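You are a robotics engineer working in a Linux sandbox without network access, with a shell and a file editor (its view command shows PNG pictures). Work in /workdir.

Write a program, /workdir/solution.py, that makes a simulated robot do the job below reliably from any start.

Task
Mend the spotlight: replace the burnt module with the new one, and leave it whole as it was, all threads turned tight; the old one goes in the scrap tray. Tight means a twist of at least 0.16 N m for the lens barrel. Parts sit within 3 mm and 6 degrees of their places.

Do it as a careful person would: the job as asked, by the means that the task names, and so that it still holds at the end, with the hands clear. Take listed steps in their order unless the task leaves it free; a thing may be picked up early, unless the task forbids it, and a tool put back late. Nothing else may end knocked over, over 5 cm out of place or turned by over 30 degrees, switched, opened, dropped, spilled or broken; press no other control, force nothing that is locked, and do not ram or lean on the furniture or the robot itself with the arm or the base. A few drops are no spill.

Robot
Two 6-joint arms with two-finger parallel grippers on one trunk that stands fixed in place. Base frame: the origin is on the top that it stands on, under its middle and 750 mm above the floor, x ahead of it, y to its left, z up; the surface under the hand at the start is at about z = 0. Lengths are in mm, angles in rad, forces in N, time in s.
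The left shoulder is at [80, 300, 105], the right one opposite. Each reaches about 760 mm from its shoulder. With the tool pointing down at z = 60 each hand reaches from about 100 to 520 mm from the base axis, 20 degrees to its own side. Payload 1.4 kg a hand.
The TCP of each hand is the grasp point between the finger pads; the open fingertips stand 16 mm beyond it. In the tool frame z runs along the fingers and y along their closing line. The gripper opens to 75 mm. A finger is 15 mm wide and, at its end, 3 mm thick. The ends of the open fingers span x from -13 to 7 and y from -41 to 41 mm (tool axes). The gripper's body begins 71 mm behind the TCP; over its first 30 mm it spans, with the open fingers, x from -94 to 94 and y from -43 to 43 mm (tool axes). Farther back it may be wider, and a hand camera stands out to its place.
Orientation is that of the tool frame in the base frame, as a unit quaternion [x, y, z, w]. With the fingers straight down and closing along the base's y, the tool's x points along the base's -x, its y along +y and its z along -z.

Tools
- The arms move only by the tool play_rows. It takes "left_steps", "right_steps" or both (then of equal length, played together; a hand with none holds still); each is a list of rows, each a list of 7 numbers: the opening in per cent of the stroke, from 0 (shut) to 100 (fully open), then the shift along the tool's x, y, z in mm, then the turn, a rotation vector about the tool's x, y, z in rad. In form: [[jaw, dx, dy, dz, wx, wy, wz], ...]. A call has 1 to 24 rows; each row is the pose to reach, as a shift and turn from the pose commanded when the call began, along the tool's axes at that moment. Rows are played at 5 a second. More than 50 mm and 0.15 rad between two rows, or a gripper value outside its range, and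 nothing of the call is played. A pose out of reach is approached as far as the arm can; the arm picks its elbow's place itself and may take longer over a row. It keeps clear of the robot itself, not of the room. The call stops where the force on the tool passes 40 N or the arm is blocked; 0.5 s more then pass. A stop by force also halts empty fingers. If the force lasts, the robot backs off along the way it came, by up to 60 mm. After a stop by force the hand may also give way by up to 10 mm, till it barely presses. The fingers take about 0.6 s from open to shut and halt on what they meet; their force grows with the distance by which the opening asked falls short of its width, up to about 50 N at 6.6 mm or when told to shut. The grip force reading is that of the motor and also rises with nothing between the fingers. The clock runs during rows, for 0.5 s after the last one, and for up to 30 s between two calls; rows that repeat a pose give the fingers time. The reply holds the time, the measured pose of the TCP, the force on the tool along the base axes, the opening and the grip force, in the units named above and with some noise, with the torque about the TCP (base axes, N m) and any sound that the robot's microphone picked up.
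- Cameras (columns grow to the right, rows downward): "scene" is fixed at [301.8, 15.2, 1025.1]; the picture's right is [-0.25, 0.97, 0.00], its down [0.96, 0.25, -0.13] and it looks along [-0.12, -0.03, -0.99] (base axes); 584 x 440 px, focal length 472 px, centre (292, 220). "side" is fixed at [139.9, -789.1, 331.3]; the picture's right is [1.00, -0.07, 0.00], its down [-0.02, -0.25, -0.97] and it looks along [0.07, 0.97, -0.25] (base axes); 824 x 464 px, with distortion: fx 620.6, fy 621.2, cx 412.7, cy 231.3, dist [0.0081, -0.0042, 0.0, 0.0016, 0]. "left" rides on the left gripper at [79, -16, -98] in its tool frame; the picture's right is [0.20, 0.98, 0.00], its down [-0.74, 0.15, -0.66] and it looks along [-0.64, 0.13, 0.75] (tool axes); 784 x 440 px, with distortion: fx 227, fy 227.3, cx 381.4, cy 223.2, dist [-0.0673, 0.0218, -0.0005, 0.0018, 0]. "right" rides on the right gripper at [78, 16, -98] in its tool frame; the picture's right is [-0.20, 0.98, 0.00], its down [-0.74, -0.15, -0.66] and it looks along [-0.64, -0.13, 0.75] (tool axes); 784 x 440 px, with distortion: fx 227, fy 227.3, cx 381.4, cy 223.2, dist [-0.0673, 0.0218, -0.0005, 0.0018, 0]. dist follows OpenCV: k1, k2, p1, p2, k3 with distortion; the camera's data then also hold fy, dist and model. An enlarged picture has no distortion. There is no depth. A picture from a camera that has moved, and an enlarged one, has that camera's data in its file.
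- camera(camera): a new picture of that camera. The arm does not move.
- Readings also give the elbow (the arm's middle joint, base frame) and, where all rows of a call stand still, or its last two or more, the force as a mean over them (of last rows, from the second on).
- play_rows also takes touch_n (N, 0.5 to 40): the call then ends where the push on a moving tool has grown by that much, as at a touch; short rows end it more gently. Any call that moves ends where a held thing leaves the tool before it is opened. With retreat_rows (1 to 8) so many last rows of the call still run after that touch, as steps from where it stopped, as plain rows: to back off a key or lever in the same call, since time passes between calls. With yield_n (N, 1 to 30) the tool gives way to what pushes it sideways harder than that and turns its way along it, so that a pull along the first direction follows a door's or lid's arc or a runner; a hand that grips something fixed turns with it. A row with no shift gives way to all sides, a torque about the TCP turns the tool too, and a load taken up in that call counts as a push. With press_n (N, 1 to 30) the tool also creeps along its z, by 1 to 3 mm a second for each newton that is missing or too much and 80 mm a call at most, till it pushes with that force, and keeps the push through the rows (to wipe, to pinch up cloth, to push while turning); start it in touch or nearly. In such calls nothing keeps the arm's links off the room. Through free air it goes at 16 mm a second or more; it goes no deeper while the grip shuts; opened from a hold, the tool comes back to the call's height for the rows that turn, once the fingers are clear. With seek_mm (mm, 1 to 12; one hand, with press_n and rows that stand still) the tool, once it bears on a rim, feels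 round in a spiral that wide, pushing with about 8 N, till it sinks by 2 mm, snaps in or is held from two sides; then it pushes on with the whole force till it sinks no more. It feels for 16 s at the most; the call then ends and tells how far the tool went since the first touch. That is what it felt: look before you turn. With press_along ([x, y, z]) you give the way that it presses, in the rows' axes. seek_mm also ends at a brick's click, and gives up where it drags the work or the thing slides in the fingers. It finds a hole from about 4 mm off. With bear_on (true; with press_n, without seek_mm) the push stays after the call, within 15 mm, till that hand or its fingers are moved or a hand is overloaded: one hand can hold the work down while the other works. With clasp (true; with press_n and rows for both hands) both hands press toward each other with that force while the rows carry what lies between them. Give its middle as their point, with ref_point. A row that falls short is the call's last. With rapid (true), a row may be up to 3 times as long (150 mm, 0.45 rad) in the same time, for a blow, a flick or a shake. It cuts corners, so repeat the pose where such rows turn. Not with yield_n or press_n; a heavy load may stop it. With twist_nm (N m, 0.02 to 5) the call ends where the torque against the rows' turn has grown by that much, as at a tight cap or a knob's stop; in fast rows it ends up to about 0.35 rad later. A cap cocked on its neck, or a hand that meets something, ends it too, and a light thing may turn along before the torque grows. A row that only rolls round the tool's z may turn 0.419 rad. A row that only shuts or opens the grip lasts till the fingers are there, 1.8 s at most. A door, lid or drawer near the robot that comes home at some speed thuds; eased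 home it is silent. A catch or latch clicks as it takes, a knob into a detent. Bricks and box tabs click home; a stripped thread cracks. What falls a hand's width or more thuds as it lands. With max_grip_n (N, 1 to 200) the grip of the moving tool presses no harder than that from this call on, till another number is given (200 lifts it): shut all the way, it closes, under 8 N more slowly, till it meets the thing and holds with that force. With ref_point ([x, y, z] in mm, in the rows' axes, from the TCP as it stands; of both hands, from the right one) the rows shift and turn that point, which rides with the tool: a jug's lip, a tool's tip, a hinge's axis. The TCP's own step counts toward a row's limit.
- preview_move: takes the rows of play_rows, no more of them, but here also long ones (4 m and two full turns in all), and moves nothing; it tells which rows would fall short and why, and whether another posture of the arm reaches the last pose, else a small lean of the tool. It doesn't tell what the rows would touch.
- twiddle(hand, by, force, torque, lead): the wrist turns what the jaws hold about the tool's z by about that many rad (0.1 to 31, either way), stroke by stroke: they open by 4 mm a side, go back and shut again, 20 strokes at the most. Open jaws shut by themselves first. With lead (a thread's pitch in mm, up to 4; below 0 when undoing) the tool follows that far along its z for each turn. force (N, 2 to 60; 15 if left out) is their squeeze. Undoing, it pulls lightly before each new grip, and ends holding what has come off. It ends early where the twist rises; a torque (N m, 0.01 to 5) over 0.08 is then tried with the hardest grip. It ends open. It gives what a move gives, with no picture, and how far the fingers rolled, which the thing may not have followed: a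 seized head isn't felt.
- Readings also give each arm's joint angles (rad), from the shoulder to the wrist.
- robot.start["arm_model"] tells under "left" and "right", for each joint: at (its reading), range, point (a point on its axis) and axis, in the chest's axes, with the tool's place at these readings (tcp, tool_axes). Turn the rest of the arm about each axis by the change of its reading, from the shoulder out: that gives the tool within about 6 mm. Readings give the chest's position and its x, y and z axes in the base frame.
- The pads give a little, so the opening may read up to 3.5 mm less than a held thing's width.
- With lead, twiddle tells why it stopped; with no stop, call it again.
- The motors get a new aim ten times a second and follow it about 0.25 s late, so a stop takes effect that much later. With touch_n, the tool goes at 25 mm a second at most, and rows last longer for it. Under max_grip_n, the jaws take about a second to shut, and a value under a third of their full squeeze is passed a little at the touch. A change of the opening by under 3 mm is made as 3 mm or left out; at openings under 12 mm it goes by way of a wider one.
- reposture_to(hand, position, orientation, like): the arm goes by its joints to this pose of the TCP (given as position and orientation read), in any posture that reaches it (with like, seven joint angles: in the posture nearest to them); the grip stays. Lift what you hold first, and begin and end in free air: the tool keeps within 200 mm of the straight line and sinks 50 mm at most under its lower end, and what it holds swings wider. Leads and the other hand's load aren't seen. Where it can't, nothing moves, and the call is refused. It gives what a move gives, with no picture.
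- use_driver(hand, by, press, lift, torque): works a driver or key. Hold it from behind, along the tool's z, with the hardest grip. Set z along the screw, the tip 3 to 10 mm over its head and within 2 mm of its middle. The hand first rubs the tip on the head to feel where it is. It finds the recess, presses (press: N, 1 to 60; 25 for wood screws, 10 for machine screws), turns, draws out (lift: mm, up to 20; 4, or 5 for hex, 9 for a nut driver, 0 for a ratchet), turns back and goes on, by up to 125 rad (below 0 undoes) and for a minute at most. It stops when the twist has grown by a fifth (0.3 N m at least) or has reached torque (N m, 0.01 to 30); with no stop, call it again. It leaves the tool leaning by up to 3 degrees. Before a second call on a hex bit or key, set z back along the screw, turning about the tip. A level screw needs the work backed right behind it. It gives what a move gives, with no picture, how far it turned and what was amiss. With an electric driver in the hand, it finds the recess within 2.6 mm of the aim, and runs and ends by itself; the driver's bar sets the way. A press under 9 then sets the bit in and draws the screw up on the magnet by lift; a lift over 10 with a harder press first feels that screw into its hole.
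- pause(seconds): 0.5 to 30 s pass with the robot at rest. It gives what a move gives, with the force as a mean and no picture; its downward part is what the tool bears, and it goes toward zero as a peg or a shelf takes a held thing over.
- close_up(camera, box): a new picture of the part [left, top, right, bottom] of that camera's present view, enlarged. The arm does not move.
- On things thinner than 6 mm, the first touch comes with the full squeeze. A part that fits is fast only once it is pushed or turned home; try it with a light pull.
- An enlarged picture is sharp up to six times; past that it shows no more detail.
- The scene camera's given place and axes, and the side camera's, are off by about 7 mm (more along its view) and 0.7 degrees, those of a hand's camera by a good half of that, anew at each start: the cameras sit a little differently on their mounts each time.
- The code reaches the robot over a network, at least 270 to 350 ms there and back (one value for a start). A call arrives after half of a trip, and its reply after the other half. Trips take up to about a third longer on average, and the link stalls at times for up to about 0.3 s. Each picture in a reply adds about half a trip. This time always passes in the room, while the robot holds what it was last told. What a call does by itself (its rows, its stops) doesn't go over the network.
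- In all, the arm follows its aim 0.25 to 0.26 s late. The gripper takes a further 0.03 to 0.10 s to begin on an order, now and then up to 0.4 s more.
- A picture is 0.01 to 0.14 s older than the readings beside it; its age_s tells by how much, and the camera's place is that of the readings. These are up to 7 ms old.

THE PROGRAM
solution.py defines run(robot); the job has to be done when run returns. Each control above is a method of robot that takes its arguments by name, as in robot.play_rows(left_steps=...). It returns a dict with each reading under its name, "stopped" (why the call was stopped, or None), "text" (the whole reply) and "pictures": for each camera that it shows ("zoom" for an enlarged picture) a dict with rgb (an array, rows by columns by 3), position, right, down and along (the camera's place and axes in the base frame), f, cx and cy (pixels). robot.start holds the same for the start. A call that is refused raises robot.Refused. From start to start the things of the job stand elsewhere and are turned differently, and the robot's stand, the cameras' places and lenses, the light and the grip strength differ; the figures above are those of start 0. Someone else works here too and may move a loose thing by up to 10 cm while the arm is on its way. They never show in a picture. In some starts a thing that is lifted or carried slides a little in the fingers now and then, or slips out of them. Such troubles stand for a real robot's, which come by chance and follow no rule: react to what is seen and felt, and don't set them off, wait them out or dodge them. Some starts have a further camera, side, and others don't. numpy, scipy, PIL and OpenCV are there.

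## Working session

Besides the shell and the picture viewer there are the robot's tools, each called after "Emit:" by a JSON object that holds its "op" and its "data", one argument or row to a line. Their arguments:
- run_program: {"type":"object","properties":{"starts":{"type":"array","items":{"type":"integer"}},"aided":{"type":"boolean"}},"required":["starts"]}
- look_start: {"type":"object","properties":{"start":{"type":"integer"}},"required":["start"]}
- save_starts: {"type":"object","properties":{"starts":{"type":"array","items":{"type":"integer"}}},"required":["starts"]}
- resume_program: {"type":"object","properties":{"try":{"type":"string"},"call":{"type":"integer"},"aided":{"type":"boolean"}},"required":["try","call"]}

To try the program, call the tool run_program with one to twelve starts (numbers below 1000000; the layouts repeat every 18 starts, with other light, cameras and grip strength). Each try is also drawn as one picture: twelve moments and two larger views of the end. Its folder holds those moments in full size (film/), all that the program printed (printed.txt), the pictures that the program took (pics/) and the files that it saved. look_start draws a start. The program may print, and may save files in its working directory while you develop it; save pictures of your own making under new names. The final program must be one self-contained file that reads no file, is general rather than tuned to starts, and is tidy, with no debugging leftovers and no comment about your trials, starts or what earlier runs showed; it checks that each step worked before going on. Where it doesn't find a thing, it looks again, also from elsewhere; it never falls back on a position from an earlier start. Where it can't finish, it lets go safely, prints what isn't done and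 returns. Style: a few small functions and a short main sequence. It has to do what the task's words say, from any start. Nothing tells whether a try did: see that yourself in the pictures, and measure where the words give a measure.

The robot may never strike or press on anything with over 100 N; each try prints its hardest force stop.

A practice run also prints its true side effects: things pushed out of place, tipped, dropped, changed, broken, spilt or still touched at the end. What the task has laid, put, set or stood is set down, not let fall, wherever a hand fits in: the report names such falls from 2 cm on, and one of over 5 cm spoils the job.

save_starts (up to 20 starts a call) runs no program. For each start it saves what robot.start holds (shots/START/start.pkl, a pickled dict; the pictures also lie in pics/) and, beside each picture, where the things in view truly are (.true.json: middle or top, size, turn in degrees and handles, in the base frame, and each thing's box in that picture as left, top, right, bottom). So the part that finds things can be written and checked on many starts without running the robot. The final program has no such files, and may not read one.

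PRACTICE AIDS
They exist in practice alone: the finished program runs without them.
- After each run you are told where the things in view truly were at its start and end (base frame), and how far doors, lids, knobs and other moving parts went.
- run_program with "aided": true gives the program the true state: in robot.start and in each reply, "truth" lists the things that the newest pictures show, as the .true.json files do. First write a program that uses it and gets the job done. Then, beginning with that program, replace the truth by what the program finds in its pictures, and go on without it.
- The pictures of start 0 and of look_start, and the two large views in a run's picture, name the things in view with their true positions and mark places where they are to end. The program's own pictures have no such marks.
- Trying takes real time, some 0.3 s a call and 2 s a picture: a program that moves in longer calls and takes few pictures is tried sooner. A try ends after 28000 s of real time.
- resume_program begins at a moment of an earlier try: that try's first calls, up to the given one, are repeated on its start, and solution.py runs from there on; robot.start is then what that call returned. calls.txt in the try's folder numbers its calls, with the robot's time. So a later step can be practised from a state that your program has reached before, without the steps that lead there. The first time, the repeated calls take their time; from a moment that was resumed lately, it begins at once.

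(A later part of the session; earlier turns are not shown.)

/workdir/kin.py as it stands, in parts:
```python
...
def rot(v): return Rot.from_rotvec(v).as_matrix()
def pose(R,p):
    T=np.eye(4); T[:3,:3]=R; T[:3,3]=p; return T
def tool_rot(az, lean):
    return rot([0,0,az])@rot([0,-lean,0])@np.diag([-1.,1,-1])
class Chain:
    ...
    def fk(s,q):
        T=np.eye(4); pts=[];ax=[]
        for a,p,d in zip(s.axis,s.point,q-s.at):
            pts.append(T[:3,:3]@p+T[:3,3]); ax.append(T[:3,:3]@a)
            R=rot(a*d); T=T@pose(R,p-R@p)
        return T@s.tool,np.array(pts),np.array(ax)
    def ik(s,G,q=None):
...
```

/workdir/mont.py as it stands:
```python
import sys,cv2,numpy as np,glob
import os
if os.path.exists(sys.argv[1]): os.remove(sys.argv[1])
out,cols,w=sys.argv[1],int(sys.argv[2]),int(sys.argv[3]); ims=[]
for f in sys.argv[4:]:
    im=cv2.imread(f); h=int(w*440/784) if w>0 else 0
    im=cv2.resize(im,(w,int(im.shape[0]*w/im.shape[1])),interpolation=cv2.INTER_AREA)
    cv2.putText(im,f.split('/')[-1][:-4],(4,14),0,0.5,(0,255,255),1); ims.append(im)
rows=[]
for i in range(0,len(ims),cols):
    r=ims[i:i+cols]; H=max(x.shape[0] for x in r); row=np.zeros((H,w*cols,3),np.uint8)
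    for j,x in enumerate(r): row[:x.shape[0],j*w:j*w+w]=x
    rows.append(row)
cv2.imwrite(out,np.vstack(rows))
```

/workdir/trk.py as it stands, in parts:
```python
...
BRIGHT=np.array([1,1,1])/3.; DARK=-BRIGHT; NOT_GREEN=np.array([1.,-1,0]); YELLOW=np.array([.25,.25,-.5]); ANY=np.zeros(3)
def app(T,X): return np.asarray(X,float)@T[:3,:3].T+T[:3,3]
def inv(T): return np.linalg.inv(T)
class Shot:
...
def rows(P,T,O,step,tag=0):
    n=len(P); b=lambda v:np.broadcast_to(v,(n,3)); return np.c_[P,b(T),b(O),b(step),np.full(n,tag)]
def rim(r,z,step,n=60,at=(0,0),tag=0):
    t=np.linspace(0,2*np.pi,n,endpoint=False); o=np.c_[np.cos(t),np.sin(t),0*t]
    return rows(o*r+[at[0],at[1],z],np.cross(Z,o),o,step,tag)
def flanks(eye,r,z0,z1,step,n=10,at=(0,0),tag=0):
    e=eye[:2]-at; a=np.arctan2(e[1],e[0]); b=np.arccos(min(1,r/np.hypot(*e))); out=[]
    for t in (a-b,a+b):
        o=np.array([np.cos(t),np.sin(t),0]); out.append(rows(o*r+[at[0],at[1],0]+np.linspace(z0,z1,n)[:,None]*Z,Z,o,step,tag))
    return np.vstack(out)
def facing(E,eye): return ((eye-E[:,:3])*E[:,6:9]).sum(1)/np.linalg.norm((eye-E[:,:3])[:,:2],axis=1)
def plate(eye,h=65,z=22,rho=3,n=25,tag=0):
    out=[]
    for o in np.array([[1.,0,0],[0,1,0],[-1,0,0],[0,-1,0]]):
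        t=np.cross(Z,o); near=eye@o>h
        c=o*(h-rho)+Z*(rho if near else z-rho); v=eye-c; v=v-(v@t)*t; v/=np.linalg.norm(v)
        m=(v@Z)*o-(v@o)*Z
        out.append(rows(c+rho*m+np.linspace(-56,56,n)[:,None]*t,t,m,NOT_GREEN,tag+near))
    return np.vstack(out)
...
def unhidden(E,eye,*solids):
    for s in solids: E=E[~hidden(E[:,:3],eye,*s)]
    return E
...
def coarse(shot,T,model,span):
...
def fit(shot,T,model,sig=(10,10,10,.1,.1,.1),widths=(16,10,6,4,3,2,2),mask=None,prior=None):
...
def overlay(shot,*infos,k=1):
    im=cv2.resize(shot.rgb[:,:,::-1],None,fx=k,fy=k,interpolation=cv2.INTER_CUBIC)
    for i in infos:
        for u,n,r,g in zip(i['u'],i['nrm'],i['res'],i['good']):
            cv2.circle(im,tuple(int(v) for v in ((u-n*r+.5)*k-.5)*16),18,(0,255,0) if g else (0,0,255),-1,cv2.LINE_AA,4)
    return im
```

View /workdir/v/a.png

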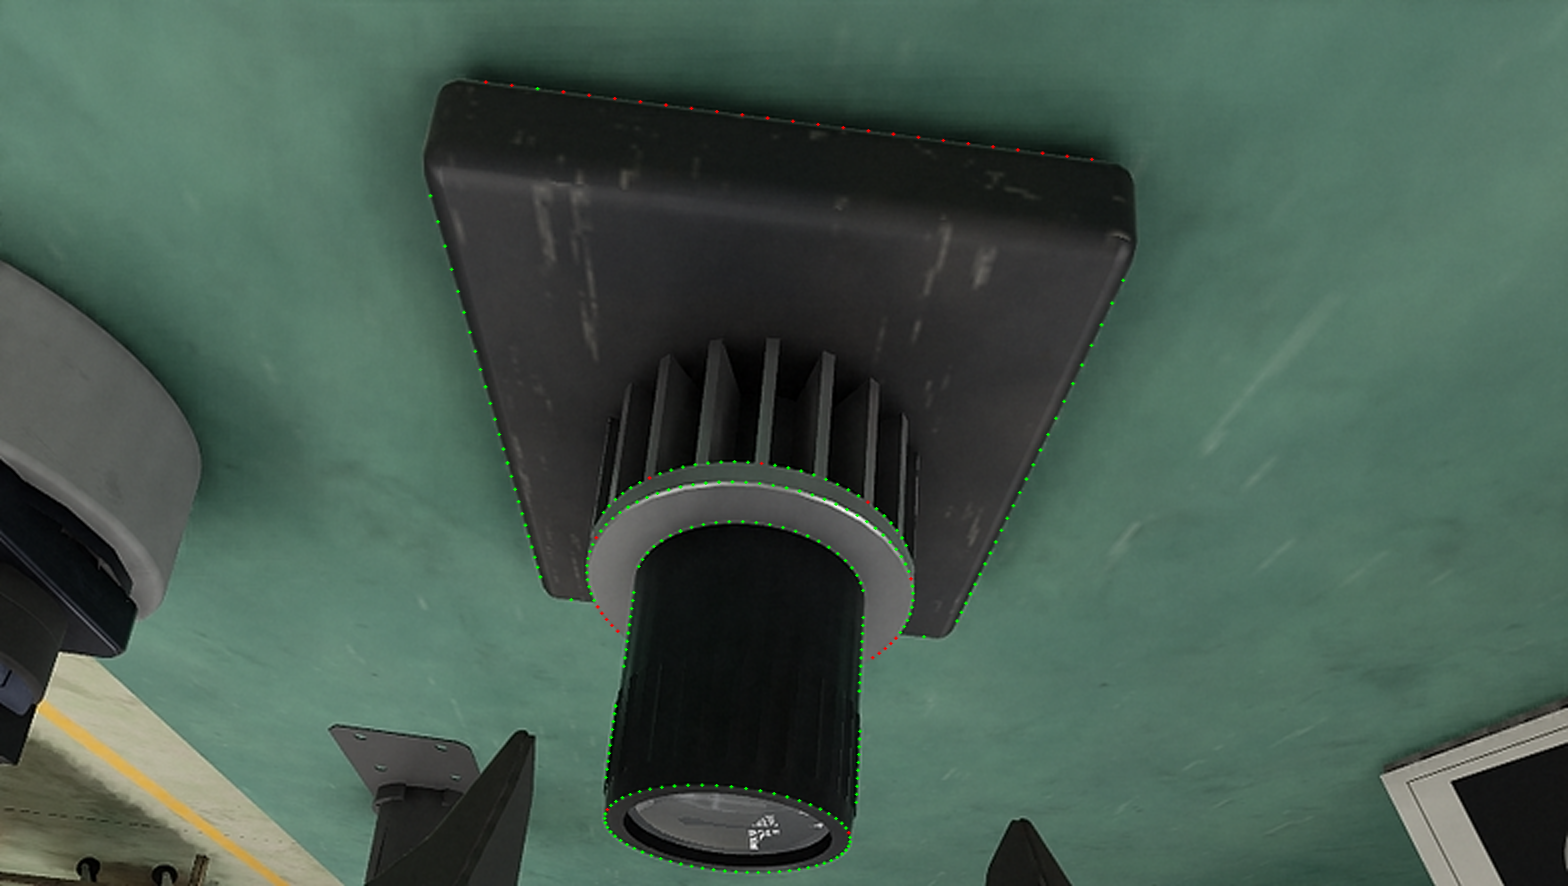

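```bash
cd /workdir; cat > t7.py <<'EOF'
exec(open('kin.py').read()); exec(open('trk.py').read()); import pickle,glob
from scipy.optimize import least_squares
np.set_printoptions(suppress=True,linewidth=200,precision=2)
exec(open('models.py').read())
def tr(e,n):
    t=[t for t in e['truth'] if t['name']==n]
    return pose(rot([0,0,np.radians(t[0]['yaw'])]),[*t[0]['centre'][:2],0]) if t else None
for d in sorted(glob.glob('runs/006*')):
    L=pickle.load(open(d+'/log.pkl','rb')); st=pickle.load(open('shots/%s/start.pkl'%d.split('start')[1],'rb'))
    mount={}
    for e in L:
        if e['name'][:3]=='f75':
            s=Shot(e['pic']); m=lambda x:fingers(75); T0=inv(s.pose)@e['T']; T=T0.copy(); T[:3,3]=coarse(s,T,m,s.f*0.08)[:3,3]
            T,i=fit(s,T,m,sig=(10,10,10,.002,.002,.002),widths=(30,20,16,10,6,4,3,2)); mount[e['name'][3:]]=inv(T); print(d,e['name'],i['share'].round(2),(inv(T0)@T)[:3,3])
    O=[]
    for e in L:
        if e['name'][0] not in 'sm': continue
        s=Shot(e['pic']); side='left' if (inv(e['T'])@s.pose)[1,3]<0 else 'right'
        B=tr(e,'spotlight body' if e['name'][0]=='s' else 'new module'); m=spot_closed if e['name'][0]=='s' else module
        T=coarse(s,inv(e['T']@mount[side])@B,m,s.f*0.12); T,i=fit(s,T,m,sig=(30,30,30,.2,.2,.2),widths=(16,16,10,10,6,4,3,2,2))
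        O.append((side,e['name'],e['q'],e['T'],B@inv(T)@inv(mount[side])))
    side=O[0][0]; c=Chain(st,side); O=[o for o in O if o[0]==side]
    def res(x,show=False):
        r=[]
        for _,n,q,Tr,Tt in O:
            P=c.fk(q+x[:6])[0]@inv(c.fk(q)[0])@Tr; e=np.r_[Tt[:3,3]-P[:3,3]-x[6:9],np.degrees(Rot.from_matrix(P[:3,:3].T@Tt[:3,:3]).as_rotvec())]; r+=list(e*[1,1,1,3,3,3])
            if show: print('  ',n,'raw',Tt[:3,3]-Tr[:3,3],np.degrees(Rot.from_matrix(Tr[:3,:3].T@Tt[:3,:3]).as_rotvec()),'left',e,'fk-read',c.fk(q)[0][:3,3]-Tr[:3,3])
        return np.r_[r,x[:6]*10,x[6:]*.3]
    o=least_squares(res,np.zeros(9)); print('  offs',np.degrees(o.x[:6]),o.x[6:]); res(o.x,True)
EOF
cat > models.py <<'EOF'
def seg(a,b,o,n,tag=0):
    a,b=np.array(a,float),np.array(b,float); return rows(a+np.linspace(.12,.88,n)[:,None]*(b-a),(b-a)/np.linalg.norm(b-a),o,DARK,tag)
def fingers(op):
    out=[]
    for s in(-1,1):
        P=lambda x,y,z:[x,s*(y+op/2),z]
        out+=[seg(P(7,0,16),P(-3.55,0,16),[0,-s,0],10,0),seg(P(-3.55,0,16),P(-17.2,0,0),[0,-s,0],12,1),seg(P(7,0,16),P(7.8,3,16),[0,0,1],8,3),seg(P(8.1,2.5,15),P(10.2,4.6,-5),[0,s,0],12,4)]
    return np.vstack(out)
def spot_closed(eye):
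    top=rim(37.6,62,BRIGHT,90,tag=2); low=rim(37.6,57.3,ANY,90,tag=3); foot=rim(26.5,62,DARK,60,tag=4); lip=rim(26.3,120.2,ANY,60,tag=5)
    P=plate(eye,65,25,4); P=P[P[:,12]==0]
    E=np.vstack([unhidden(P,eye,(40,22,63)),top,low[facing(low,eye)>.3]])
    return np.vstack([unhidden(E,eye,(29,63,122)),foot[facing(foot,eye)>.1],lip,flanks(eye,26.6,66,85,DARK,tag=6),flanks(eye,27.2,95,112,DARK,tag=7)])
def module(eye):
    foot=rim(19,0,BRIGHT,tag=0); top=rim(19,11,BRIGHT,tag=1); boss=rim(10,16,ANY,40,tag=2)
    holes=np.vstack([rim(2.1,11,DARK,16,(k*14.5,0),tag=4) for k in(-1,1)])
    return np.vstack([foot[facing(foot,eye)>.1],flanks(eye,19,2,9,BRIGHT,6,tag=5),unhidden(np.vstack([top,holes]),eye,(10.6,11.2,17.5)),boss[facing(boss,eye)>0],rim(7.45,17,YELLOW,40,tag=3)])
EOF
python3 t7.py
```

```text
runs/006_start14 f75left 0.77 [-0.47  2.75  0.21]
runs/006_start14 f75right 0.7 [ 2.57  2.71 -4.05]
  offs [ 0.01  0.56  0.05  0.09  1.26 -2.51] [-0.97 -3.37 -0.23]
   s0 raw [ 4.11 -0.58 -3.28] [-1.4   0.75  2.5 ] left [ 0.29 -0.01 -0.6  -0.15  0.03 -0.01] fk-read [ 0.05  0.12 -0.11]
   s1 raw [ 3.93  0.88 -3.42] [-1.71 -0.1   2.22] left [ 0.96  0.62 -0.38 -0.28  0.03 -0.37] fk-read [-0.32  0.52 -0.26]
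   s2 raw [ 2.22 -1.82 -2.6 ] [-0.33  1.14  2.63] left [-1.34 -0.91  0.96  0.16 -0.18  0.4 ] fk-read [ 0.54  0.32 -0.23]
runs/006_start17 f75left 0.38 [-2.45 -2.62  1.55]
runs/006_start17 f75right 0.75 [ 0.16 -3.13  1.71]
  offs [ 0.78  0.2  -0.93  1.98  0.47 -0.68] [1.46 3.47 0.37]
   s0 raw [-3.48  6.46  2.98] [-0.12  1.22  1.68] left [-0.17  0.78  0.09  0.11 -0.02  0.23] fk-read [-0.09 -0.38  0.01]
   s1 raw [-2.88  2.62  4.44] [-1.05  0.87  1.4 ] left [ 0.91 -2.96  0.98 -0.08  0.11 -0.18] fk-read [-0.01  0.22 -0.04]
   s2 raw [-3.98  6.54  0.95] [0.97 1.1  0.98] left [-0.61  2.5  -1.03  0.15 -0.09  0.14] fk-read [-0.36 -0.01 -0.11]
runs/006_start4 f75left 0.8 [1.54 1.44 2.16]
runs/006_start4 f75right 0.77 [-5.73 -0.28  1.65]
  offs [-0.73  0.37  0.    1.6  -0.28  1.55] [ 5.58  1.89 -0.61]
   s0 raw [ 0.38 -1.08 -2.94] [-0.01  1.95  2.39] left [ 0.36  0.07 -0.21 -0.02 -0.03  0.14] fk-read [-0.    0.11  0.02]
   s1 raw [-0.86 -0.34 -1.5 ] [-1.05  1.44  2.52] left [-0.05  1.53  0.25  0.17 -0.03  0.06] fk-read [ 0.04  0.08 -0.07]
   s2 raw [ 2.56 -4.35 -3.67] [1.58 1.43 1.1 ] left [ 0.2  -1.43 -0.09  0.02  0.07 -0.15] fk-read [-0.41  0.09 -0.03]
runs/006_start9 f75left 0.95 [-0.66 -6.75 -2.36]
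runs/006_start9 f75right 0.62 [-11.32   0.86   1.27]
  offs [-1.39  0.39 -1.11 -0.62 -1.9  -1.07] [-11.29   3.7   -0.79]
   s0 raw [-7.63  9.65  0.9 ] [-1.66 -2.07 -0.22] left [ 0.12  0.52 -3.12 -0.25 -0.71 -0.43] fk-read [-0.14 -0.46 -0.56]
   s1 raw [-9.18 13.76  8.85] [-0.68  2.14  2.24] left [-2.3   4.02  6.38 -0.12  4.31  2.12] fk-read [-0.04 -0.4  -0.06]
   s2 raw [-12.68   7.14   0.1 ] [-2.26  0.16  0.31] left [-1.8  -1.56 -3.44 -0.89 -0.37 -0.34] fk-read [ 0.01 -0.05  0.06]
   m0 raw [-0.27  3.45 -0.3 ] [-2.25 -2.45 -0.12] left [ 2.4  -0.65 -0.73 -0.39 -1.08 -0.43] fk-read [ 0.23 -0.39  0.21]
   m1 raw [-1.33  2.51  3.55] [-2.06 -2.32 -0.5 ] left [ 0.56 -2.    0.84 -0.65 -0.94 -0.72] fk-read [-0.37 -0.48 -0.55]
```

```bash
cd /workdir; cat > lib1.py <<'EOF'
import pickle
LOG=[]
np.set_printoptions(suppress=True,linewidth=200,precision=2)
def rvec(R): return Rot.from_matrix(R).as_rotvec()
def shift(x,y,z): return pose(np.eye(3),[x,y,z])
def turn(a): return pose(rot([0,0,a]),[0,0,0])
def truth(r): return {t['name']:t for t in r['truth']}
def tpose(t,z=0): return pose(rot([0,0,np.radians(t['yaw'])]),[*t['centre'][:2],z])
def gap(A,B): return np.r_[A[:3,3]-B[:3,3],rvec(A[:3,:3]@B[:3,:3].T)]
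def nudge(T,e): return pose(rot(e[3:])@T[:3,:3],T[:3,3]+e[:3])
def fmt(e): return '%s %s'%(e[:3].round(1),np.degrees(e[3:]).round(1))
class Hand:
    def __init__(s,robot,side):
        s.robot=robot; s.side=side; s.chain=Chain(robot.start,side); s.take(robot.start); s.cmd=s.read.copy(); s.jaw=100.
        s.pic=robot.start['pictures'][side]; s.given=inv(s.read)@Shot(s.pic).pose; s.mount=s.given.copy()
        s.x=np.zeros(12); s.P=np.diag(np.r_[np.full(6,.02),15,15,3,.01,.01,.02]**2); s.seen=s.q.copy()
        s.base=s.chain.point[0]
    def take(s,r):
        s.r=r; k=s.side+'_'
        s.read=pose(Rot.from_quat(r[k+'orientation']).as_matrix(), r[k+'position'])
        s.q=np.array(r[k+'joint angles'])[[0,1,3,4,5,6]]
        s.force=np.array(r[k+'force']); s.moment=np.array(r[k+'moment']); s.opening=r[k+'opening']; s.grip=r[k+'finger_force']
    def H(s,q):
        T,p,a=s.chain.fk(q); return np.c_[np.vstack([np.cross(a,T[:3,3]-p).T,a.T]),np.eye(6)]
    def where(s): return nudge(s.read,s.H(s.q)@s.x)
    def aim(s,G):
        q=s.chain.ik(G,s.q)
        return nudge(G,-s.H(s.q if q is None else q)@s.x)
    def learn(s,T,level_only=False):
        d=min(1,np.linalg.norm(s.q-s.seen)/0.5); s.seen=s.q.copy()
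        s.P[6:,6:]+=np.diag(np.r_[2,2,2,.006,.006,.006]**2)*(d+.05)
        k=[3,4] if level_only else list(range(6)); H=s.H(s.q)[k]; e=gap(T,s.where())[k]
        K=s.P@H.T@np.linalg.inv(H@s.P@H.T+np.diag(np.r_[.1,.1,.1,.003,.003,.003][k]**2)); s.x+=K@e; s.P-=K@H@s.P
    def rows(s,poses,jaw=None,raw=False,**kw):
        if jaw is not None: s.jaw=jaw
        if not raw: poses=[s.aim(P) for P in poses]
        for i in range(0,len(poses),24):
            c=inv(s.cmd); Q=poses[i:i+24]
            r=s.robot.play_rows(**{s.side+'_steps':[[float(s.jaw),*map(float,(c@P)[:3,3]),*map(float,rvec((c@P)[:3,:3]))] for P in Q]},**kw)
            s.take(r); s.cmd=Q[-1].copy()
            if r['stopped']: s.cmd=s.read.copy(); print('STOP',r['stopped']); break
        return r
    def go(s,G,step=35,ang=0.12,hold=0,**kw):
        e=gap(s.aim(G),s.cmd); n=int(max(1,np.ceil(max(np.linalg.norm(e[:3])/step,np.linalg.norm(e[3:])/ang))))
        return s.rows([nudge(s.cmd,e*min(1,k/n)) for k in range(1,n+1+hold)],raw=True,**kw)
    def fingers(s,jaw,n=1,**kw): return s.rows([s.cmd]*n,jaw=jaw,raw=True,**kw)
    def show(s,tag):
        extra=[l for l in s.r['text'].split('\n') if not l.startswith(('left','right','chest','clock'))]
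        print(tag,'t',s.r.get('clock'),'p',s.where()[:3,3].round(1),'lag',fmt(gap(s.cmd,s.read)),'F',s.force,'M',s.moment,'open',s.opening,s.grip,*extra)
    def snap(s,name,P,m=10):
        p=s.pic; X=app(inv(s.where()@s.mount),P); u=X[:,:2]/X[:,2:]*p['f']+[p['cx'],p['cy']]; h,w=p['rgb'].shape[:2]
        box=np.clip(np.r_[u.min(0)-m,u.max(0)+m],0,[w,h,w,h])
        r=s.robot.close_up(camera=s.side,box=[int(b) for b in box]); sh=Shot(r['pictures']['zoom']); s.read=sh.pose@inv(s.given)
        LOG.append(dict(name=name,pic=r['pictures']['zoom'],truth=r.get('truth'),cam=s.where()@s.mount,mount=s.mount,q=s.q,read=s.read,opening=s.opening))
        cv2.imwrite(name+'.png',sh.rgb[:,:,::-1]); s.truth=truth(r) if 'truth' in r else None
        return sh
    def calibrate(s):
        sh=s.snap('fing'+s.side,app(s.where(),[[x,y,z] for x in(-20,12) for y in(-48,48) for z in(-5,22)]),8); m=lambda e:fingers(s.opening); best=None
        for d in(-12,-6,0,6,12):
            T=inv(s.given); T[2,3]+=d; T[:3,3]=coarse(sh,T,m,sh.f*0.1)[:3,3]
            T,i=fit(sh,T,m,sig=(10,10,10,.002,.002,.002),widths=(16,10,6,4,3,2))
            if best is None or i['share']>best[1]: best=T,i['share']
        s.mount=inv(best[0]); print('mount',s.mount[:3,3],best[1])
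    def see(s,name,B,model,P,wide=False,m=10):
        sh=s.snap(name,app(B,P),25 if wide else m); T=inv(s.where()@s.mount)@B
        T=coarse(sh,T,model,sh.f*(0.12 if wide else .04)); T,i=fit(sh,T,model,sig=(30,30,30,.2,.2,.2),widths=(16,16,10,10,6,4,3,2,2) if wide else (10,8,6,4,3,2,2))
        cv2.imwrite(name+'_o.png',overlay(sh,i)); return T,i
    def fix(s,name,B,model,P,wide=False):
        T,i=s.see(name,B,model,P,wide); W=B@inv(T)@inv(s.mount); print(name,'share %.2f'%i['share'],'innov',fmt(gap(W,s.where()))); s.learn(W)
def can(r,z0,z1): return np.vstack([rim(r,z0,ANY,16)[:,:3],rim(r,z1,ANY,16)[:,:3]])
def grasp(p,az,lean,h=2.5):
    return pose(tool_rot(az,lean),np.asarray(p,float)-h*np.array([np.cos(az),np.sin(az),0]))
def dump(): pickle.dump(LOG,open('log.pkl','wb'))
EOF
cat > e4.py <<'EOF'
def run(robot):
    try: main(robot)
    finally: dump()
def main(robot):
    B=tpose(truth(robot.start)['spotlight body']); S=B[:3,3]
    a=Hand(robot,'right'); a.calibrate(); az=np.arctan2(*(S-a.base)[1::-1]); L=np.radians(20)
    a.go(pose(tool_rot(0,L),a.where()[:3,3]+[-40,0,70]))
    P=np.vstack([can(70,20,25),can(28,62,120)]); A=np.radians(45)
    for k,d in enumerate((0,A,-A)):
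        a.go(grasp(S+[0,0,160],az+d,L),hold=2); a.fix('h%d'%k,B,spot_closed,P,k==0)
    z=108
    a.go(grasp(S+[0,0,z],az-A,L,0),step=15,hold=2); a.fix('g0',B,spot_closed,P); a.go(grasp(S+[0,0,z],az-A,L,0),hold=2); a.show('at')
    a.fingers(0,2,max_grip_n=25); a.show('shut'); a.snap('shut',app(B,P))
    for k in range(1,10):
        a.rows([grasp(S+[0,0,z],az-A+2*A*(k-1+t)/9,L,0) for t in(.5,1,1,1)]); a.show('turn%d'%k)
    a.snap('turned',app(B,P)); print(a.truth['lens barrel'],a.truth['spotlight body'])
    for n in range(8):
        a.fingers(100); a.rows([grasp(S+[0,0,z],az+A-2*A*t,L,0) for t in np.linspace(0,1,14)[1:]]); a.fingers(0,2); a.show('shut')
        a.rows([grasp(S+[0,0,z+.5*t],az-A+2*A*t,L,0) for t in np.r_[np.linspace(0,1,14)[1:],1,1]]); a.show('stroke%d'%n)
        a.snap('st%d'%n,app(B,can(40,58,125))); print(a.truth['lens barrel'],a.truth['spotlight body']['centre'],a.truth['spotlight body']['yaw'])
        z=a.truth['lens barrel']['centre'][2]+17
EOF
cat kin.py trk.py models.py lib1.py e4.py > solution.py
```

```text
(no output)
```

Emit:
{"op": "run_program", "data": {
  "starts": [6],
  "aided": true
}}

```text
start 6: the program ran to its end; ended at 129 s after 63 calls; force stops 0; side effects: ps barrel is still touched; picture: runs/007_start6/film.png
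truly, at the start (base frame, mm): spotlight body middle [264.0, -79.0, 41.0], turned -87.0 degrees; new module middle [294.0, -197.0, 9.0], turned -170.0 degrees; reflector cup middle [264.0, -79.0, 96.0], turned -87.0 degrees; lens barrel middle [264.0, -79.0, 91.0], turned -87.0 degrees; burnt module middle [264.0, -79.0, 83.0], turned -87.0 degrees; scrap top [255.0, 140.0, 4.0], turned -87.0 degrees; scrap tray middle [255.0, 140.0, 14.0], turned -87.0 degrees; leaflet middle [565.0, 14.0, 133.0], turned -104.0 degrees; blue tote middle [625.0, -550.0, 50.0], turned -91.0 degrees
truly, at the end (base frame, mm): spotlight body middle [264.0, -79.0, 41.0], turned -87.0 degrees; new module middle [294.0, -197.0, 9.0], turned -170.0 degrees; reflector cup middle [264.0, -79.0, 96.0], turned -87.0 degrees; lens barrel middle [264.0, -79.0, 96.0], turned -13.0 degrees; scrap top [255.0, 140.0, 4.0], turned -87.0 degrees; scrap tray middle [255.0, 140.0, 14.0], turned -87.0 degrees; leaflet middle [565.0, 14.0, 133.0], turned -104.0 degrees
66.1 p [263.5 -79.3 109.2] lag [0.3 0.2 0.7] [-0.3 -0.  -0.2] F [ 0.2 -0.9 -0.3] M [0.03 0.03 0.01] open 53.8 21.4
stroke2 t 70.0 p [264.5 -81.4 109.3] lag [-0.5  1.9  1. ] [0.1 0.3 1.2] F [ 0.3 -0.5 -0.4] M [-0.02  0.38 -0.01] open 53.8 21.0
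{'name': 'lens barrel', 'centre': [264.0, -79.0, 93.0], 'size': [54.0, 54.0, 58.0], 'yaw': -94.0, 'tilt': 0, 'foot_top_z': [64.0, 122.0]} [264.0, -79.0, 41.0] -87.0
shut t 77.8 p [263.5 -79.1 109.4] lag [0.3 0.  0.5] [-0.3 -0.2 -0.2] F [-0.6 -0.6 -1.1] M [ 0.12 -0.03  0.03] open 53.6 22.6
stroke3 t 81.7 p [264.5 -81.9 109.2] lag [-0.5  2.5  1.1] [0.6 0.2 1. ] F [-0.3 -2.3  0.5] M [ 0.08  0.15 -0.03] open 53.5 20.9
{'name': 'lens barrel', 'centre': [264.0, -79.0, 94.0], 'size': [54.0, 54.0, 58.0], 'yaw': -7.0, 'tilt': 0, 'foot_top_z': [65.0, 123.0]} [264.0, -79.0, 41.0] -87.0
shut t 89.8 p [263.2 -78.9 110.1] lag [ 0.6 -0.2  0.8] [-0.3 -0.2 -0.2] F [ 0.1 -0.3  0.5] M [ 0.08 -0.01  0.  ] open 53.3 21.9
stroke4 t 93.6 p [264.5 -82.  110.3] lag [-0.5  2.6  1. ] [0.2 0.5 1.3] F [ 2.2 -1.   0.2] M [ 0.03  0.63 -0.01] open 53.2 21.4
{'name': 'lens barrel', 'centre': [264.0, -79.0, 94.0], 'size': [54.0, 54.0, 58.0], 'yaw': 81.0, 'tilt': 0, 'foot_top_z': [65.0, 123.0]} [264.0, -79.0, 41.0] -87.0
shut t 101.5 p [263.3 -79.1 109.4] lag [0.5 0.  1.5] [-0.2 -0.3 -0. ] F [ 0.5 -1.6  0.6] M [0.1  0.04 0.02] open 53.0 23.0
stroke5 t 105.3 p [264.3 -81.5 109.4] lag [-0.3  2.1  1.9] [0.6 0.1 1.4] F [ 1.1  0.2 -0.4] M [-0.06  0.54 -0.07] open 53.0 23.6
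{'name': 'lens barrel', 'centre': [264.0, -79.0, 95.0], 'size': [54.0, 54.0, 58.0], 'yaw': 169.0, 'tilt': 0, 'foot_top_z': [66.0, 124.0]} [264.0, -79.0, 41.0] -87.0
shut t 113.0 p [262.3 -79.3 110.5] lag [1.5 0.2 1.4] [-0.2 -0.3 -0.1] F [-1.1 -1.5  0.2] M [0.26 0.05 0.01] open 53.3 21.8
stroke6 t 116.9 p [264.3 -82.6 110.6] lag [-0.3  3.3  1.7] [0.9 0.3 1.3] F [ 1.   0.2 -0.7] M [-0.14  0.56 -0.07] open 53.3 22.1
{'name': 'lens barrel', 'centre': [264.0, -79.0, 95.0], 'size': [54.0, 54.0, 58.0], 'yaw': -102.0, 'tilt': 0, 'foot_top_z': [66.0, 124.0]} [264.0, -79.0, 41.0] -87.0
shut t 124.5 p [263.  -79.2 110.7] lag [0.8 0.1 1.1] [-0.4 -0.2 -0.1] F [-0.4 -1.  -0.7] M [ 0.17  0.04 -0.02] open 53.4 21.7
stroke7 t 128.4 p [264.5 -81.8 110.6] lag [-0.5  2.4  1.7] [0.2 0.1 1.5] F [ 0.5 -0.4 -0.5] M [-0.09  0.43 -0.05] open 53.4 21.8
{'name': 'lens barrel', 'centre': [264.0, -79.0, 96.0], 'size': [54.0, 54.0, 58.0], 'yaw': -13.0, 'tilt': 0, 'foot_top_z': [67.0, 125.0]} [264.0, -79.0, 41.0] -87.0
```

```bash
cd /workdir; R=runs/007_start6; head -28 $R/printed.txt | cut -c1-230;  python3 mont.py v/a.png 2 784 $R/shut.png $R/turned.png $R/st3.png $R/st7.png
```

```text
mount [ 89.85  15.46 -98.93] 0.7857142857142857
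h0 share 0.99 innov [4.  4.  0.9] [-1.2 -2.5  4.5]
h1 share 0.97 innov [-0.5  3.1  0. ] [ 0.9 -0.7  0.2]
h2 share 0.94 innov [-1.2 -4.3 -0.2] [-0.5  0.8  0. ]
g0 share 0.98 innov [-0.2 -1.   0.3] [ 0.   0.2 -0.2]
at t 17.5 p [263.6 -79.  110.7] lag [ 0.2 -0.1 -2.8] [-0.3 -0.2 -0.2] F [ 0.4  0.1 -0.1] M [0.04 0.02 0.02] open 75.0 0.1
shut t 19.9 p [264.6 -79.2 109.7] lag [-0.8  0.1 -1.8] [-0.2  0.1 -0.1] F [ 0.3 -0.2  2. ] M [0.09 0.05 0.02] open 53.9 21.2
turn1 t 22.2 p [264.2 -79.2 109.8] lag [-0.6  0.1 -1.9] [ 0.1 -0.2  2.2] F [-0.2  0.2  3.2] M [ 0.29  0.03 -0.23] open 53.9 21.5
turn2 t 23.8 p [264.  -79.3 109.6] lag [-0.3  0.1 -1.7] [ 0.3 -0.2  2. ] F [ 0.8 -0.3  2.1] M [ 0.19  0.12 -0.12] open 53.9 22.2
turn3 t 25.4 p [264.2 -79.9 109.4] lag [-0.5  0.7 -1.6] [ 0.2 -0.2  1.3] F [ 0.9 -1.4  2.2] M [ 0.28  0.19 -0.03] open 53.9 22.3
turn4 t 27.1 p [264.3 -80.1 109.4] lag [-0.5  0.8 -1.7] [ 0.3 -0.2  0.8] F [0.6 0.4 2.1] M [ 0.11  0.16 -0.07] open 53.9 21.3
turn5 t 28.7 p [264.2 -80.  109.5] lag [-0.4  0.7 -1.8] [ 0.4 -0.2  1.1] F [ 1.2 -1.8  2.2] M [ 0.26  0.29 -0.02] open 53.9 21.3
turn6 t 30.4 p [264.2 -80.1 109.4] lag [-0.4  0.7 -1.7] [ 0.2 -0.   1.3] F [ 0.5 -0.5  1. ] M [ 0.16  0.32 -0.04] open 53.9 21.3
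turn7 t 32.1 p [264.1 -80.7 109.3] lag [-0.2  1.3 -1.6] [-0.   0.4  1.3] F [-0.4 -0.5  0.9] M [0.12 0.31 0.  ] open 53.9 22.1
turn8 t 33.8 p [264.1 -80.7 109.4] lag [-0.2  1.3 -1.7] [0.1 0.3 1.2] F [-0.2 -1.   1.3] M [ 0.07  0.32 -0.07] open 53.9 22.0
turn9 t 35.4 p [264.6 -81.  109.3] lag [-0.6  1.6 -1.5] [0.  0.4 1.1] F [ 1.3 -0.8  0. ] M [-0.02  0.4  -0.01] open 54.0 22.5
{'name': 'lens barrel', 'centre': [264.0, -79.0, 92.0], 'size': [54.0, 54.0, 58.0], 'yaw': 1.0, 'tilt': 0, 'foot_top_z': [63.0, 121.0]} {'name': 'spotlight body', 'centre': [264.0, -79.0, 41.0], 'size': [130.0, 130.0, 81.0], 'yaw'
shut t 42.8 p [264.2 -79.6 106.7] lag [-0.4  0.5  1.2] [-0.1 -0.3 -0. ] F [-0.6 -0.7  0.5] M [ 0.31 -0.04 -0.01] open 53.9 21.8
stroke0 t 46.7 p [264.4 -81.6 107.1] lag [-0.4  2.2  1.2] [0.3 0.3 1.2] F [ 1.3 -1.4  0. ] M [ 0.06  0.29 -0.08] open 53.9 21.9
{'name': 'lens barrel', 'centre': [264.0, -79.0, 92.0], 'size': [54.0, 54.0, 58.0], 'yaw': 90.0, 'tilt': 0, 'foot_top_z': [63.0, 121.0]} [264.0, -79.0, 41.0] -87.0
shut t 54.5 p [263.3 -79.1 107.3] lag [0.5 0.  1.6] [-0.1 -0.4 -0.2] F [ 0.6 -0.6  1.1] M [0.09 0.07 0.04] open 53.8 21.3
stroke1 t 58.3 p [264.8 -81.9 107.2] lag [-0.8  2.5  2.1] [0.7 0.2 1. ] F [ 0.6 -0.8 -0.1] M [ 0.01  0.27 -0.02] open 53.8 21.3
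{'name': 'lens barrel', 'centre': [264.0, -79.0, 93.0], 'size': [54.0, 54.0, 58.0], 'yaw': 178.0, 'tilt': 0, 'foot_top_z': [64.0, 122.0]} [264.0, -79.0, 41.0] -87.0
shut t 66.1 p [263.5 -79.3 109.2] lag [0.3 0.2 0.7] [-0.3 -0.  -0.2] F [ 0.2 -0.9 -0.3] M [0.03 0.03 0.01] open 53.8 21.4
stroke2 t 70.0 p [264.5 -81.4 109.3] lag [-0.5  1.9  1. ] [0.1 0.3 1.2] F [ 0.3 -0.5 -0.4] M [-0.02  0.38 -0.01] open 53.8 21.0
{'name': 'lens barrel', 'centre': [264.0, -79.0, 93.0], 'size': [54.0, 54.0, 58.0], 'yaw': -94.0, 'tilt': 0, 'foot_top_z': [64.0, 122.0]} [264.0, -79.0, 41.0] -87.0
shut t 77.8 p [263.5 -79.1 109.4] lag [0.3 0.  0.5] [-0.3 -0.2 -0.2] F [-0.6 -0.6 -1.1] M [ 0.12 -0.03  0.03] open 53.6 22.6
stroke3 t 81.7 p [264.5 -81.9 109.2] lag [-0.5  2.5  1.1] [0.6 0.2 1. ] F [-0.3 -2.3  0.5] M [ 0.08  0.15 -0.03] open 53.5 20.9
```

View /workdir/v/a.png

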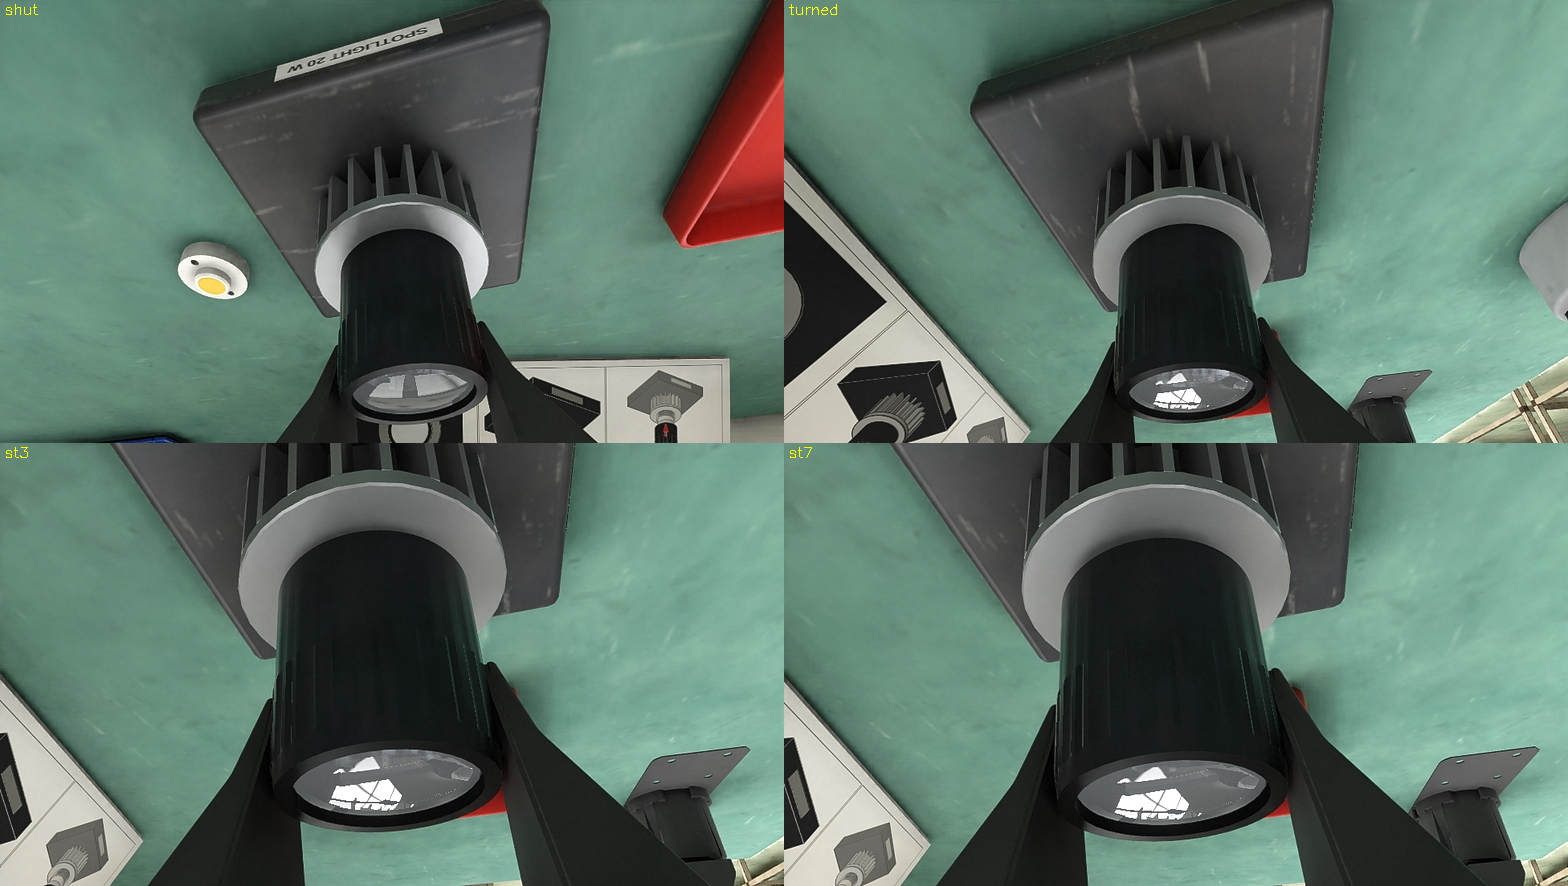

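```bash
cd /workdir; cat > e5.py <<'EOF'
def run(robot):
    try: main(robot)
    finally: dump()
def tt(a,*names):
    for n in names:
        t=a.truth.get(n); print('   ',n,t and (t['centre'],t['yaw'],t['tilt'],t['foot_top_z']))
def main(robot):
    B=tpose(truth(robot.start)['spotlight body']); S=B[:3,3]
    a=Hand(robot,'right'); a.calibrate(); az=np.arctan2(*(S-a.base)[1::-1]); L=np.radians(20)
    a.go(pose(tool_rot(0,L),a.where()[:3,3]+[-40,0,70]))
    P=np.vstack([can(70,20,25),can(28,62,120)]); A=np.radians(55)
    for k,d in enumerate((0,A,-A)):
        a.go(grasp(S+[0,0,160],az+d,L),hold=2); a.fix('h%d'%k,B,spot_closed,P,k==0)
    z=108; a.go(grasp(S+[0,0,z],az-A,L,0),step=15,hold=2)
    for n in range(24):
        a.fingers(0,2,max_grip_n=25)
        a.rows([grasp(S+[0,0,z+.6*t],az-A+2*A*t,L,0) for t in np.r_[np.linspace(0,1,15)[1:],1]]); z+=.6; z0=a.where()[2,3]
        if n>=5:
            a.go(grasp(S+[0,0,z+6],az+A,L,0),hold=2); a.show('pull%d'%n); a.snap('st%d'%n,app(B,can(40,58,125))); tt(a,'lens barrel','spotlight body')
            if a.where()[2,3]-z0>3 and a.force[2]>-4 and a.truth['spotlight body']['foot_top_z'][0]==0 and a.truth['lens barrel']['foot_top_z'][0]>62+.61*(n+1)+2: break
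            a.go(grasp(S+[0,0,z],az+A,L,0))
        a.fingers(100); a.rows([grasp(S+[0,0,z],az+A-2*A*t,L,0) for t in np.linspace(0,1,15)[1:]])
    a.go(grasp(S+[0,0,170],az+A,L,0),step=6,hold=2); a.show('lifted'); a.snap('lifted',app(B,can(40,58,180))); tt(a,'lens barrel','reflector cup','burnt module')
    def park(xy,z,name,az2=None):
        b=np.arctan2(xy[1]+300,xy[0]-60) if az2 is None else az2
        a.go(grasp([*xy,170],b,L,0)); a.go(grasp([*xy,z+15],b,L,0),hold=1); a.show('over')
        a.go(grasp([*xy,z-10],b,L,0),step=4,touch_n=4); a.show('touch'); a.fingers(100); a.go(grasp([*xy,z+40],b,L,0),hold=2); a.snap(name,can(30,0,60)+[*xy,0]); a.go(grasp([*xy,170],b,L,0))
    def views(name,top):
        for k,(d,l,h) in enumerate([(0,20,25),(50,0,25),(-50,35,15),(0,20,50)]):
            a.go(grasp(S+[0,0,top+h+10],az+np.radians(d),np.radians(l)),hold=2); a.snap('%s%d'%(name,k),app(B,can(39,56,top)),8)
            if k<2: a.snap('%sw%d'%(name,k),app(B,np.vstack([can(80,20,25),can(28,62,top)])))
    park((400,-130),46,'barrel_down'); tt(a,'lens barrel')
    views('cup',107); tt(a,'reflector cup','burnt module')
    a.fingers(80); a.go(grasp(S+[0,0,108],az,L),step=10,hold=3); a.fingers(0,2,max_grip_n=8); a.show('cup grip'); a.snap('cup_grip',app(B,can(30,70,110)))
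    a.go(grasp(S+[0,0,150],az,L),step=6,hold=2); a.show('cup up'); a.snap('cup_up',app(B,can(30,70,150))); tt(a,'reflector cup','burnt module')
    park((380,-260),23,'cup_down'); tt(a,'reflector cup')
    views('burnt',91)
    a.fingers(80); a.go(grasp(S+[0,0,94],az,L),step=8,hold=3); a.fingers(0,2,max_grip_n=15); a.show('burnt grip'); a.snap('burnt_grip',app(B,can(30,62,95)))
    for k in range(1,6): a.go(grasp(S+[0,0,94+3*k],az,L),hold=2); a.show('burnt up')
    a.snap('burnt_up',app(B,can(28,62,108))); tt(a,'burnt module')
    a.go(grasp(S+[0,0,150],az,L)); park((255,140),24,'burnt_down'); tt(a,'burnt module')
    views('pins',81)
EOF
cat kin.py trk.py models.py lib1.py e5.py > solution.py
```

```text
(no output)
```

Emit:
{"op": "run_program", "data": {
  "starts": [6],
  "aided": true
}}

```text
start 6: the program ran to its end; ended at 255 s after 131 calls; force stops 0; side effects: none; picture: runs/008_start6/film.png
truly, at the start (base frame, mm): spotlight body middle [264.0, -79.0, 41.0], turned -87.0 degrees; new module middle [294.0, -197.0, 9.0], turned -170.0 degrees; reflector cup middle [264.0, -79.0, 96.0], turned -87.0 degrees; lens barrel middle [264.0, -79.0, 91.0], turned -87.0 degrees; burnt module middle [264.0, -79.0, 83.0], turned -87.0 degrees; scrap top [255.0, 140.0, 4.0], turned -87.0 degrees; scrap tray middle [255.0, 140.0, 14.0], turned -87.0 degrees; leaflet middle [565.0, 14.0, 133.0], turned -104.0 degrees; blue tote middle [625.0, -550.0, 50.0], turned -91.0 degrees
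truly, at the end (base frame, mm): spotlight body middle [264.0, -79.0, 41.0], turned -87.0 degrees; new module middle [294.0, -197.0, 9.0], turned -170.0 degrees; reflector cup middle [382.0, -261.0, 11.0], turned -127.0 degrees; lens barrel middle [397.0, -128.0, 29.0], turned -152.0 degrees; burnt module middle [259.0, 140.0, 13.0], turned -69.0 degrees; scrap top [255.0, 140.0, 4.0], turned -87.0 degrees; scrap tray middle [255.0, 140.0, 14.0], turned -87.0 degrees; leaflet middle [565.0, 14.0, 133.0], turned -104.0 degrees
177.9 p [264.1 -80.8 106.1] lag [-2.  -0.3  1.7] [0.7 0.1 0.8] F [-0.6 -0.2 -0.3] M [ 0.02  0.02 -0.01] open 38.8 6.7
cup up t 181.2 p [263.6 -81.4 145.4] lag [-1.5  0.3  4.4] [0.8 0.  0.8] F [-0.6 -0.4  0. ] M [-0.02 -0.01  0.02] open 38.8 6.4
    reflector cup ([264.0, -79.0, 136.0], -87.0, 0, [124.0, 147.0])
    burnt module ([264.0, -79.0, 83.0], -87.0, 0, [74.0, 91.0])
over t 185.8 p [ 380.1 -260.3   42.7] lag [-0.5  0.2 -4.9] [0.8 0.4 0.3] F [ 0.6  0.  -0.5] M [0. 0. 0.] open 38.8 6.3
STOP stopped in row 7 (right hand): the force on the tool changed by as much as was asked; the commanded pose now lies on the row's line, as far along as the tool got
touch t 188.4 p [ 381.6 -260.6   19.7] lag [0. 0. 0.] [0. 0. 0.] F [-0.2  0.3 -0.4] M [ 0.   -0.02  0.01] open 38.6 5.6 stopped in row 7 (right hand): the force on the tool changed by as much as was asked; the commanded pose now lies on the row's line, as far along as the tool got
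    reflector cup ([382.0, -261.0, 11.0], -127.0, 0, [0.0, 22.0])
burnt grip t 217.4 p [263.3 -80.5  95.9] lag [-1.2 -0.6 -2.2] [-0.4 -0.1  0.6] F [0.1 0.7 0. ] M [ 0.04 -0.01  0.01] open 37.1 12.8
burnt up t 219.4 p [263.4 -80.6  96.1] lag [-1.3 -0.5  0.6] [-0.4 -0.1  0.6] F [-0.3 -1.2 -1.5] M [ 0.01 -0.01  0.01] open 37.1 12.6
burnt up t 220.9 p [263.3 -80.8  99.5] lag [-1.2 -0.3  0.2] [-0.3 -0.   0.6] F [-0.1 -0.3 -1.2] M [ 0.06 -0.05  0.  ] open 37.1 12.2
burnt up t 222.4 p [263.4 -81.1 101.2] lag [-1.3  0.   1.5] [-0.3 -0.1  0.6] F [ 0.4 -1.1  0.3] M [ 0.   -0.01  0.03] open 37.1 12.4
burnt up t 223.9 p [262.1 -82.3 103.6] lag [0.1 1.2 2.1] [ 0.1 -0.5  0.6] F [ 0.2 -1.1  0.3] M [-0.03 -0.02 -0.02] open 37.1 12.4
burnt up t 225.3 p [261.7 -82.5 106.6] lag [0.4 1.4 2.1] [ 0.2 -0.7  0.6] F [-0.2 -0.6 -0.8] M [ 0.   -0.03  0.  ] open 37.1 12.2
    burnt module ([262.0, -81.0, 93.0], -87.0, 1, [84.0, 102.0])
over t 231.2 p [257.9 138.4  37.6] lag [-3.   1.3  1.1] [ 0.2 -0.6  1.2] F [0.5 1.7 0.2] M [-0.02  0.   -0.02] open 37.1 11.8
STOP stopped in row 5 (right hand): the force on the tool changed by as much as was asked; the commanded pose now lies on the row's line, as far along as the tool got
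touch t 233.2 p [258.1 139.1  30. ] lag [0. 0. 0.] [0. 0. 0.] F [0.1 0.4 0.2] M [ 0.02  0.   -0.03] open 37.1 12.2 stopped in row 5 (right hand): the force on the tool changed by as much as was asked; the commanded pose now lies on the row's line, as far along as the tool got
    burnt module ([259.0, 140.0, 13.0], -69.0, 0, [4.0, 21.0])
```

```bash
cd /workdir; R=runs/008_start6; grep -v "spotlight body" $R/printed.txt | head -28 | cut -c1-170;  python3 mont.py v/a.png 3 600 $R/{lifted,barrel_down,cup0,cup1,cup_up,cup_down,burnt0,burnt_grip,burnt_up,burnt_down,pins0,pins2}.png
```

```text
mount [ 89.85  15.46 -98.93] 0.7857142857142857
h0 share 0.99 innov [4.  4.  0.9] [-1.2 -2.5  4.5]
h1 share 0.94 innov [-0.7  3.9  0.1] [ 1.1 -0.6  0. ]
h2 share 0.94 innov [-1.  -4.8 -0.5] [-0.4  0.9  0.3]
pull5 t 80.0 p [265.2 -80.9 110.9] lag [-1.1  1.5  6.4] [0.4 0.3 0.8] F [-1.  -0.8 -4.6] M [ 0.07 -0.18 -0.02] open 53.2 20.8
    lens barrel ([264.0, -79.0, 95.0], -156.0, 0, [66.0, 124.0])
pull6 t 94.4 p [265.1 -80.7 110.4] lag [-1.   1.3  7.5] [0.5 0.1 0.9] F [-0.1  0.3 -5.5] M [ 0.07 -0.12 -0.05] open 53.3 22.1
    lens barrel ([264.0, -79.0, 95.0], -46.0, 0, [66.0, 124.0])
pull7 t 108.5 p [265.  -80.7 111.7] lag [-0.9  1.3  6.8] [ 0.6 -0.   0.9] F [ 0.5  0.7 -4.4] M [ 0.02 -0.05 -0.06] open 53.6 21.6
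    lens barrel ([264.0, -79.0, 96.0], 64.0, 0, [67.0, 125.0])
pull8 t 122.8 p [265.3 -80.9 112.5] lag [-1.2  1.5  6.6] [0.9 0.1 1. ] F [-0.4  0.7 -4. ] M [ 0.07 -0.14 -0.08] open 53.8 21.8
    lens barrel ([264.0, -79.0, 97.0], 173.0, 0, [68.0, 126.0])
pull9 t 137.4 p [264.7 -81.4 116.2] lag [-0.7  2.   3.5] [0.4 0.4 0.5] F [-0.7 -1.1 -1.4] M [0.02 0.   0.01] open 53.9 21.9
    lens barrel ([264.0, -79.0, 101.0], -78.0, 0, [72.0, 130.0])
lifted t 141.0 p [263.1 -82.9 167. ] lag [1.  3.5 2.7] [0.5 0.2 0.4] F [-0.2  0.5 -0.9] M [-0.01 -0.03 -0.02] open 53.9 22.2
    lens barrel ([262.0, -80.0, 152.0], -78.0, 1, [123.0, 181.0])
    reflector cup ([264.0, -79.0, 96.0], -87.0, 0, [85.0, 107.0])
    burnt module ([264.0, -79.0, 83.0], -87.0, 0, [74.0, 91.0])
over t 146.7 p [ 397.5 -128.8   63.3] lag [ 2.3 -1.4 -2.6] [-0.3  0.1 -0.7] F [-0.6  0.1 -0.8] M [0.01 0.   0.01] open 53.9 21.6
STOP stopped in row 7 (right hand): the force on the tool changed by as much as was asked; the commanded pose now lies on the row's line, as far along as the tool got
touch t 149.1 p [ 397.3 -128.7   44.4] lag [0. 0. 0.] [0. 0. 0.] F [-0.4  0.6  0.3] M [-0.02 -0.02  0.  ] open 53.9 22.3 stopped in row 7 (right hand): the force on the t
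    lens barrel ([397.0, -128.0, 29.0], -152.0, 0, [0.0, 58.0])
    reflector cup ([264.0, -79.0, 96.0], -87.0, 0, [85.0, 107.0])
    burnt module ([264.0, -79.0, 83.0], -87.0, 0, [74.0, 91.0])
cup grip t 177.9 p [264.1 -80.8 106.1] lag [-2.  -0.3  1.7] [0.7 0.1 0.8] F [-0.6 -0.2 -0.3] M [ 0.02  0.02 -0.01] open 38.8 6.7
cup up t 181.2 p [263.6 -81.4 145.4] lag [-1.5  0.3  4.4] [0.8 0.  0.8] F [-0.6 -0.4  0. ] M [-0.02 -0.01  0.02] open 38.8 6.4
    reflector cup ([264.0, -79.0, 136.0], -87.0, 0, [124.0, 147.0])
    burnt module ([264.0, -79.0, 83.0], -87.0, 0, [74.0, 91.0])
```

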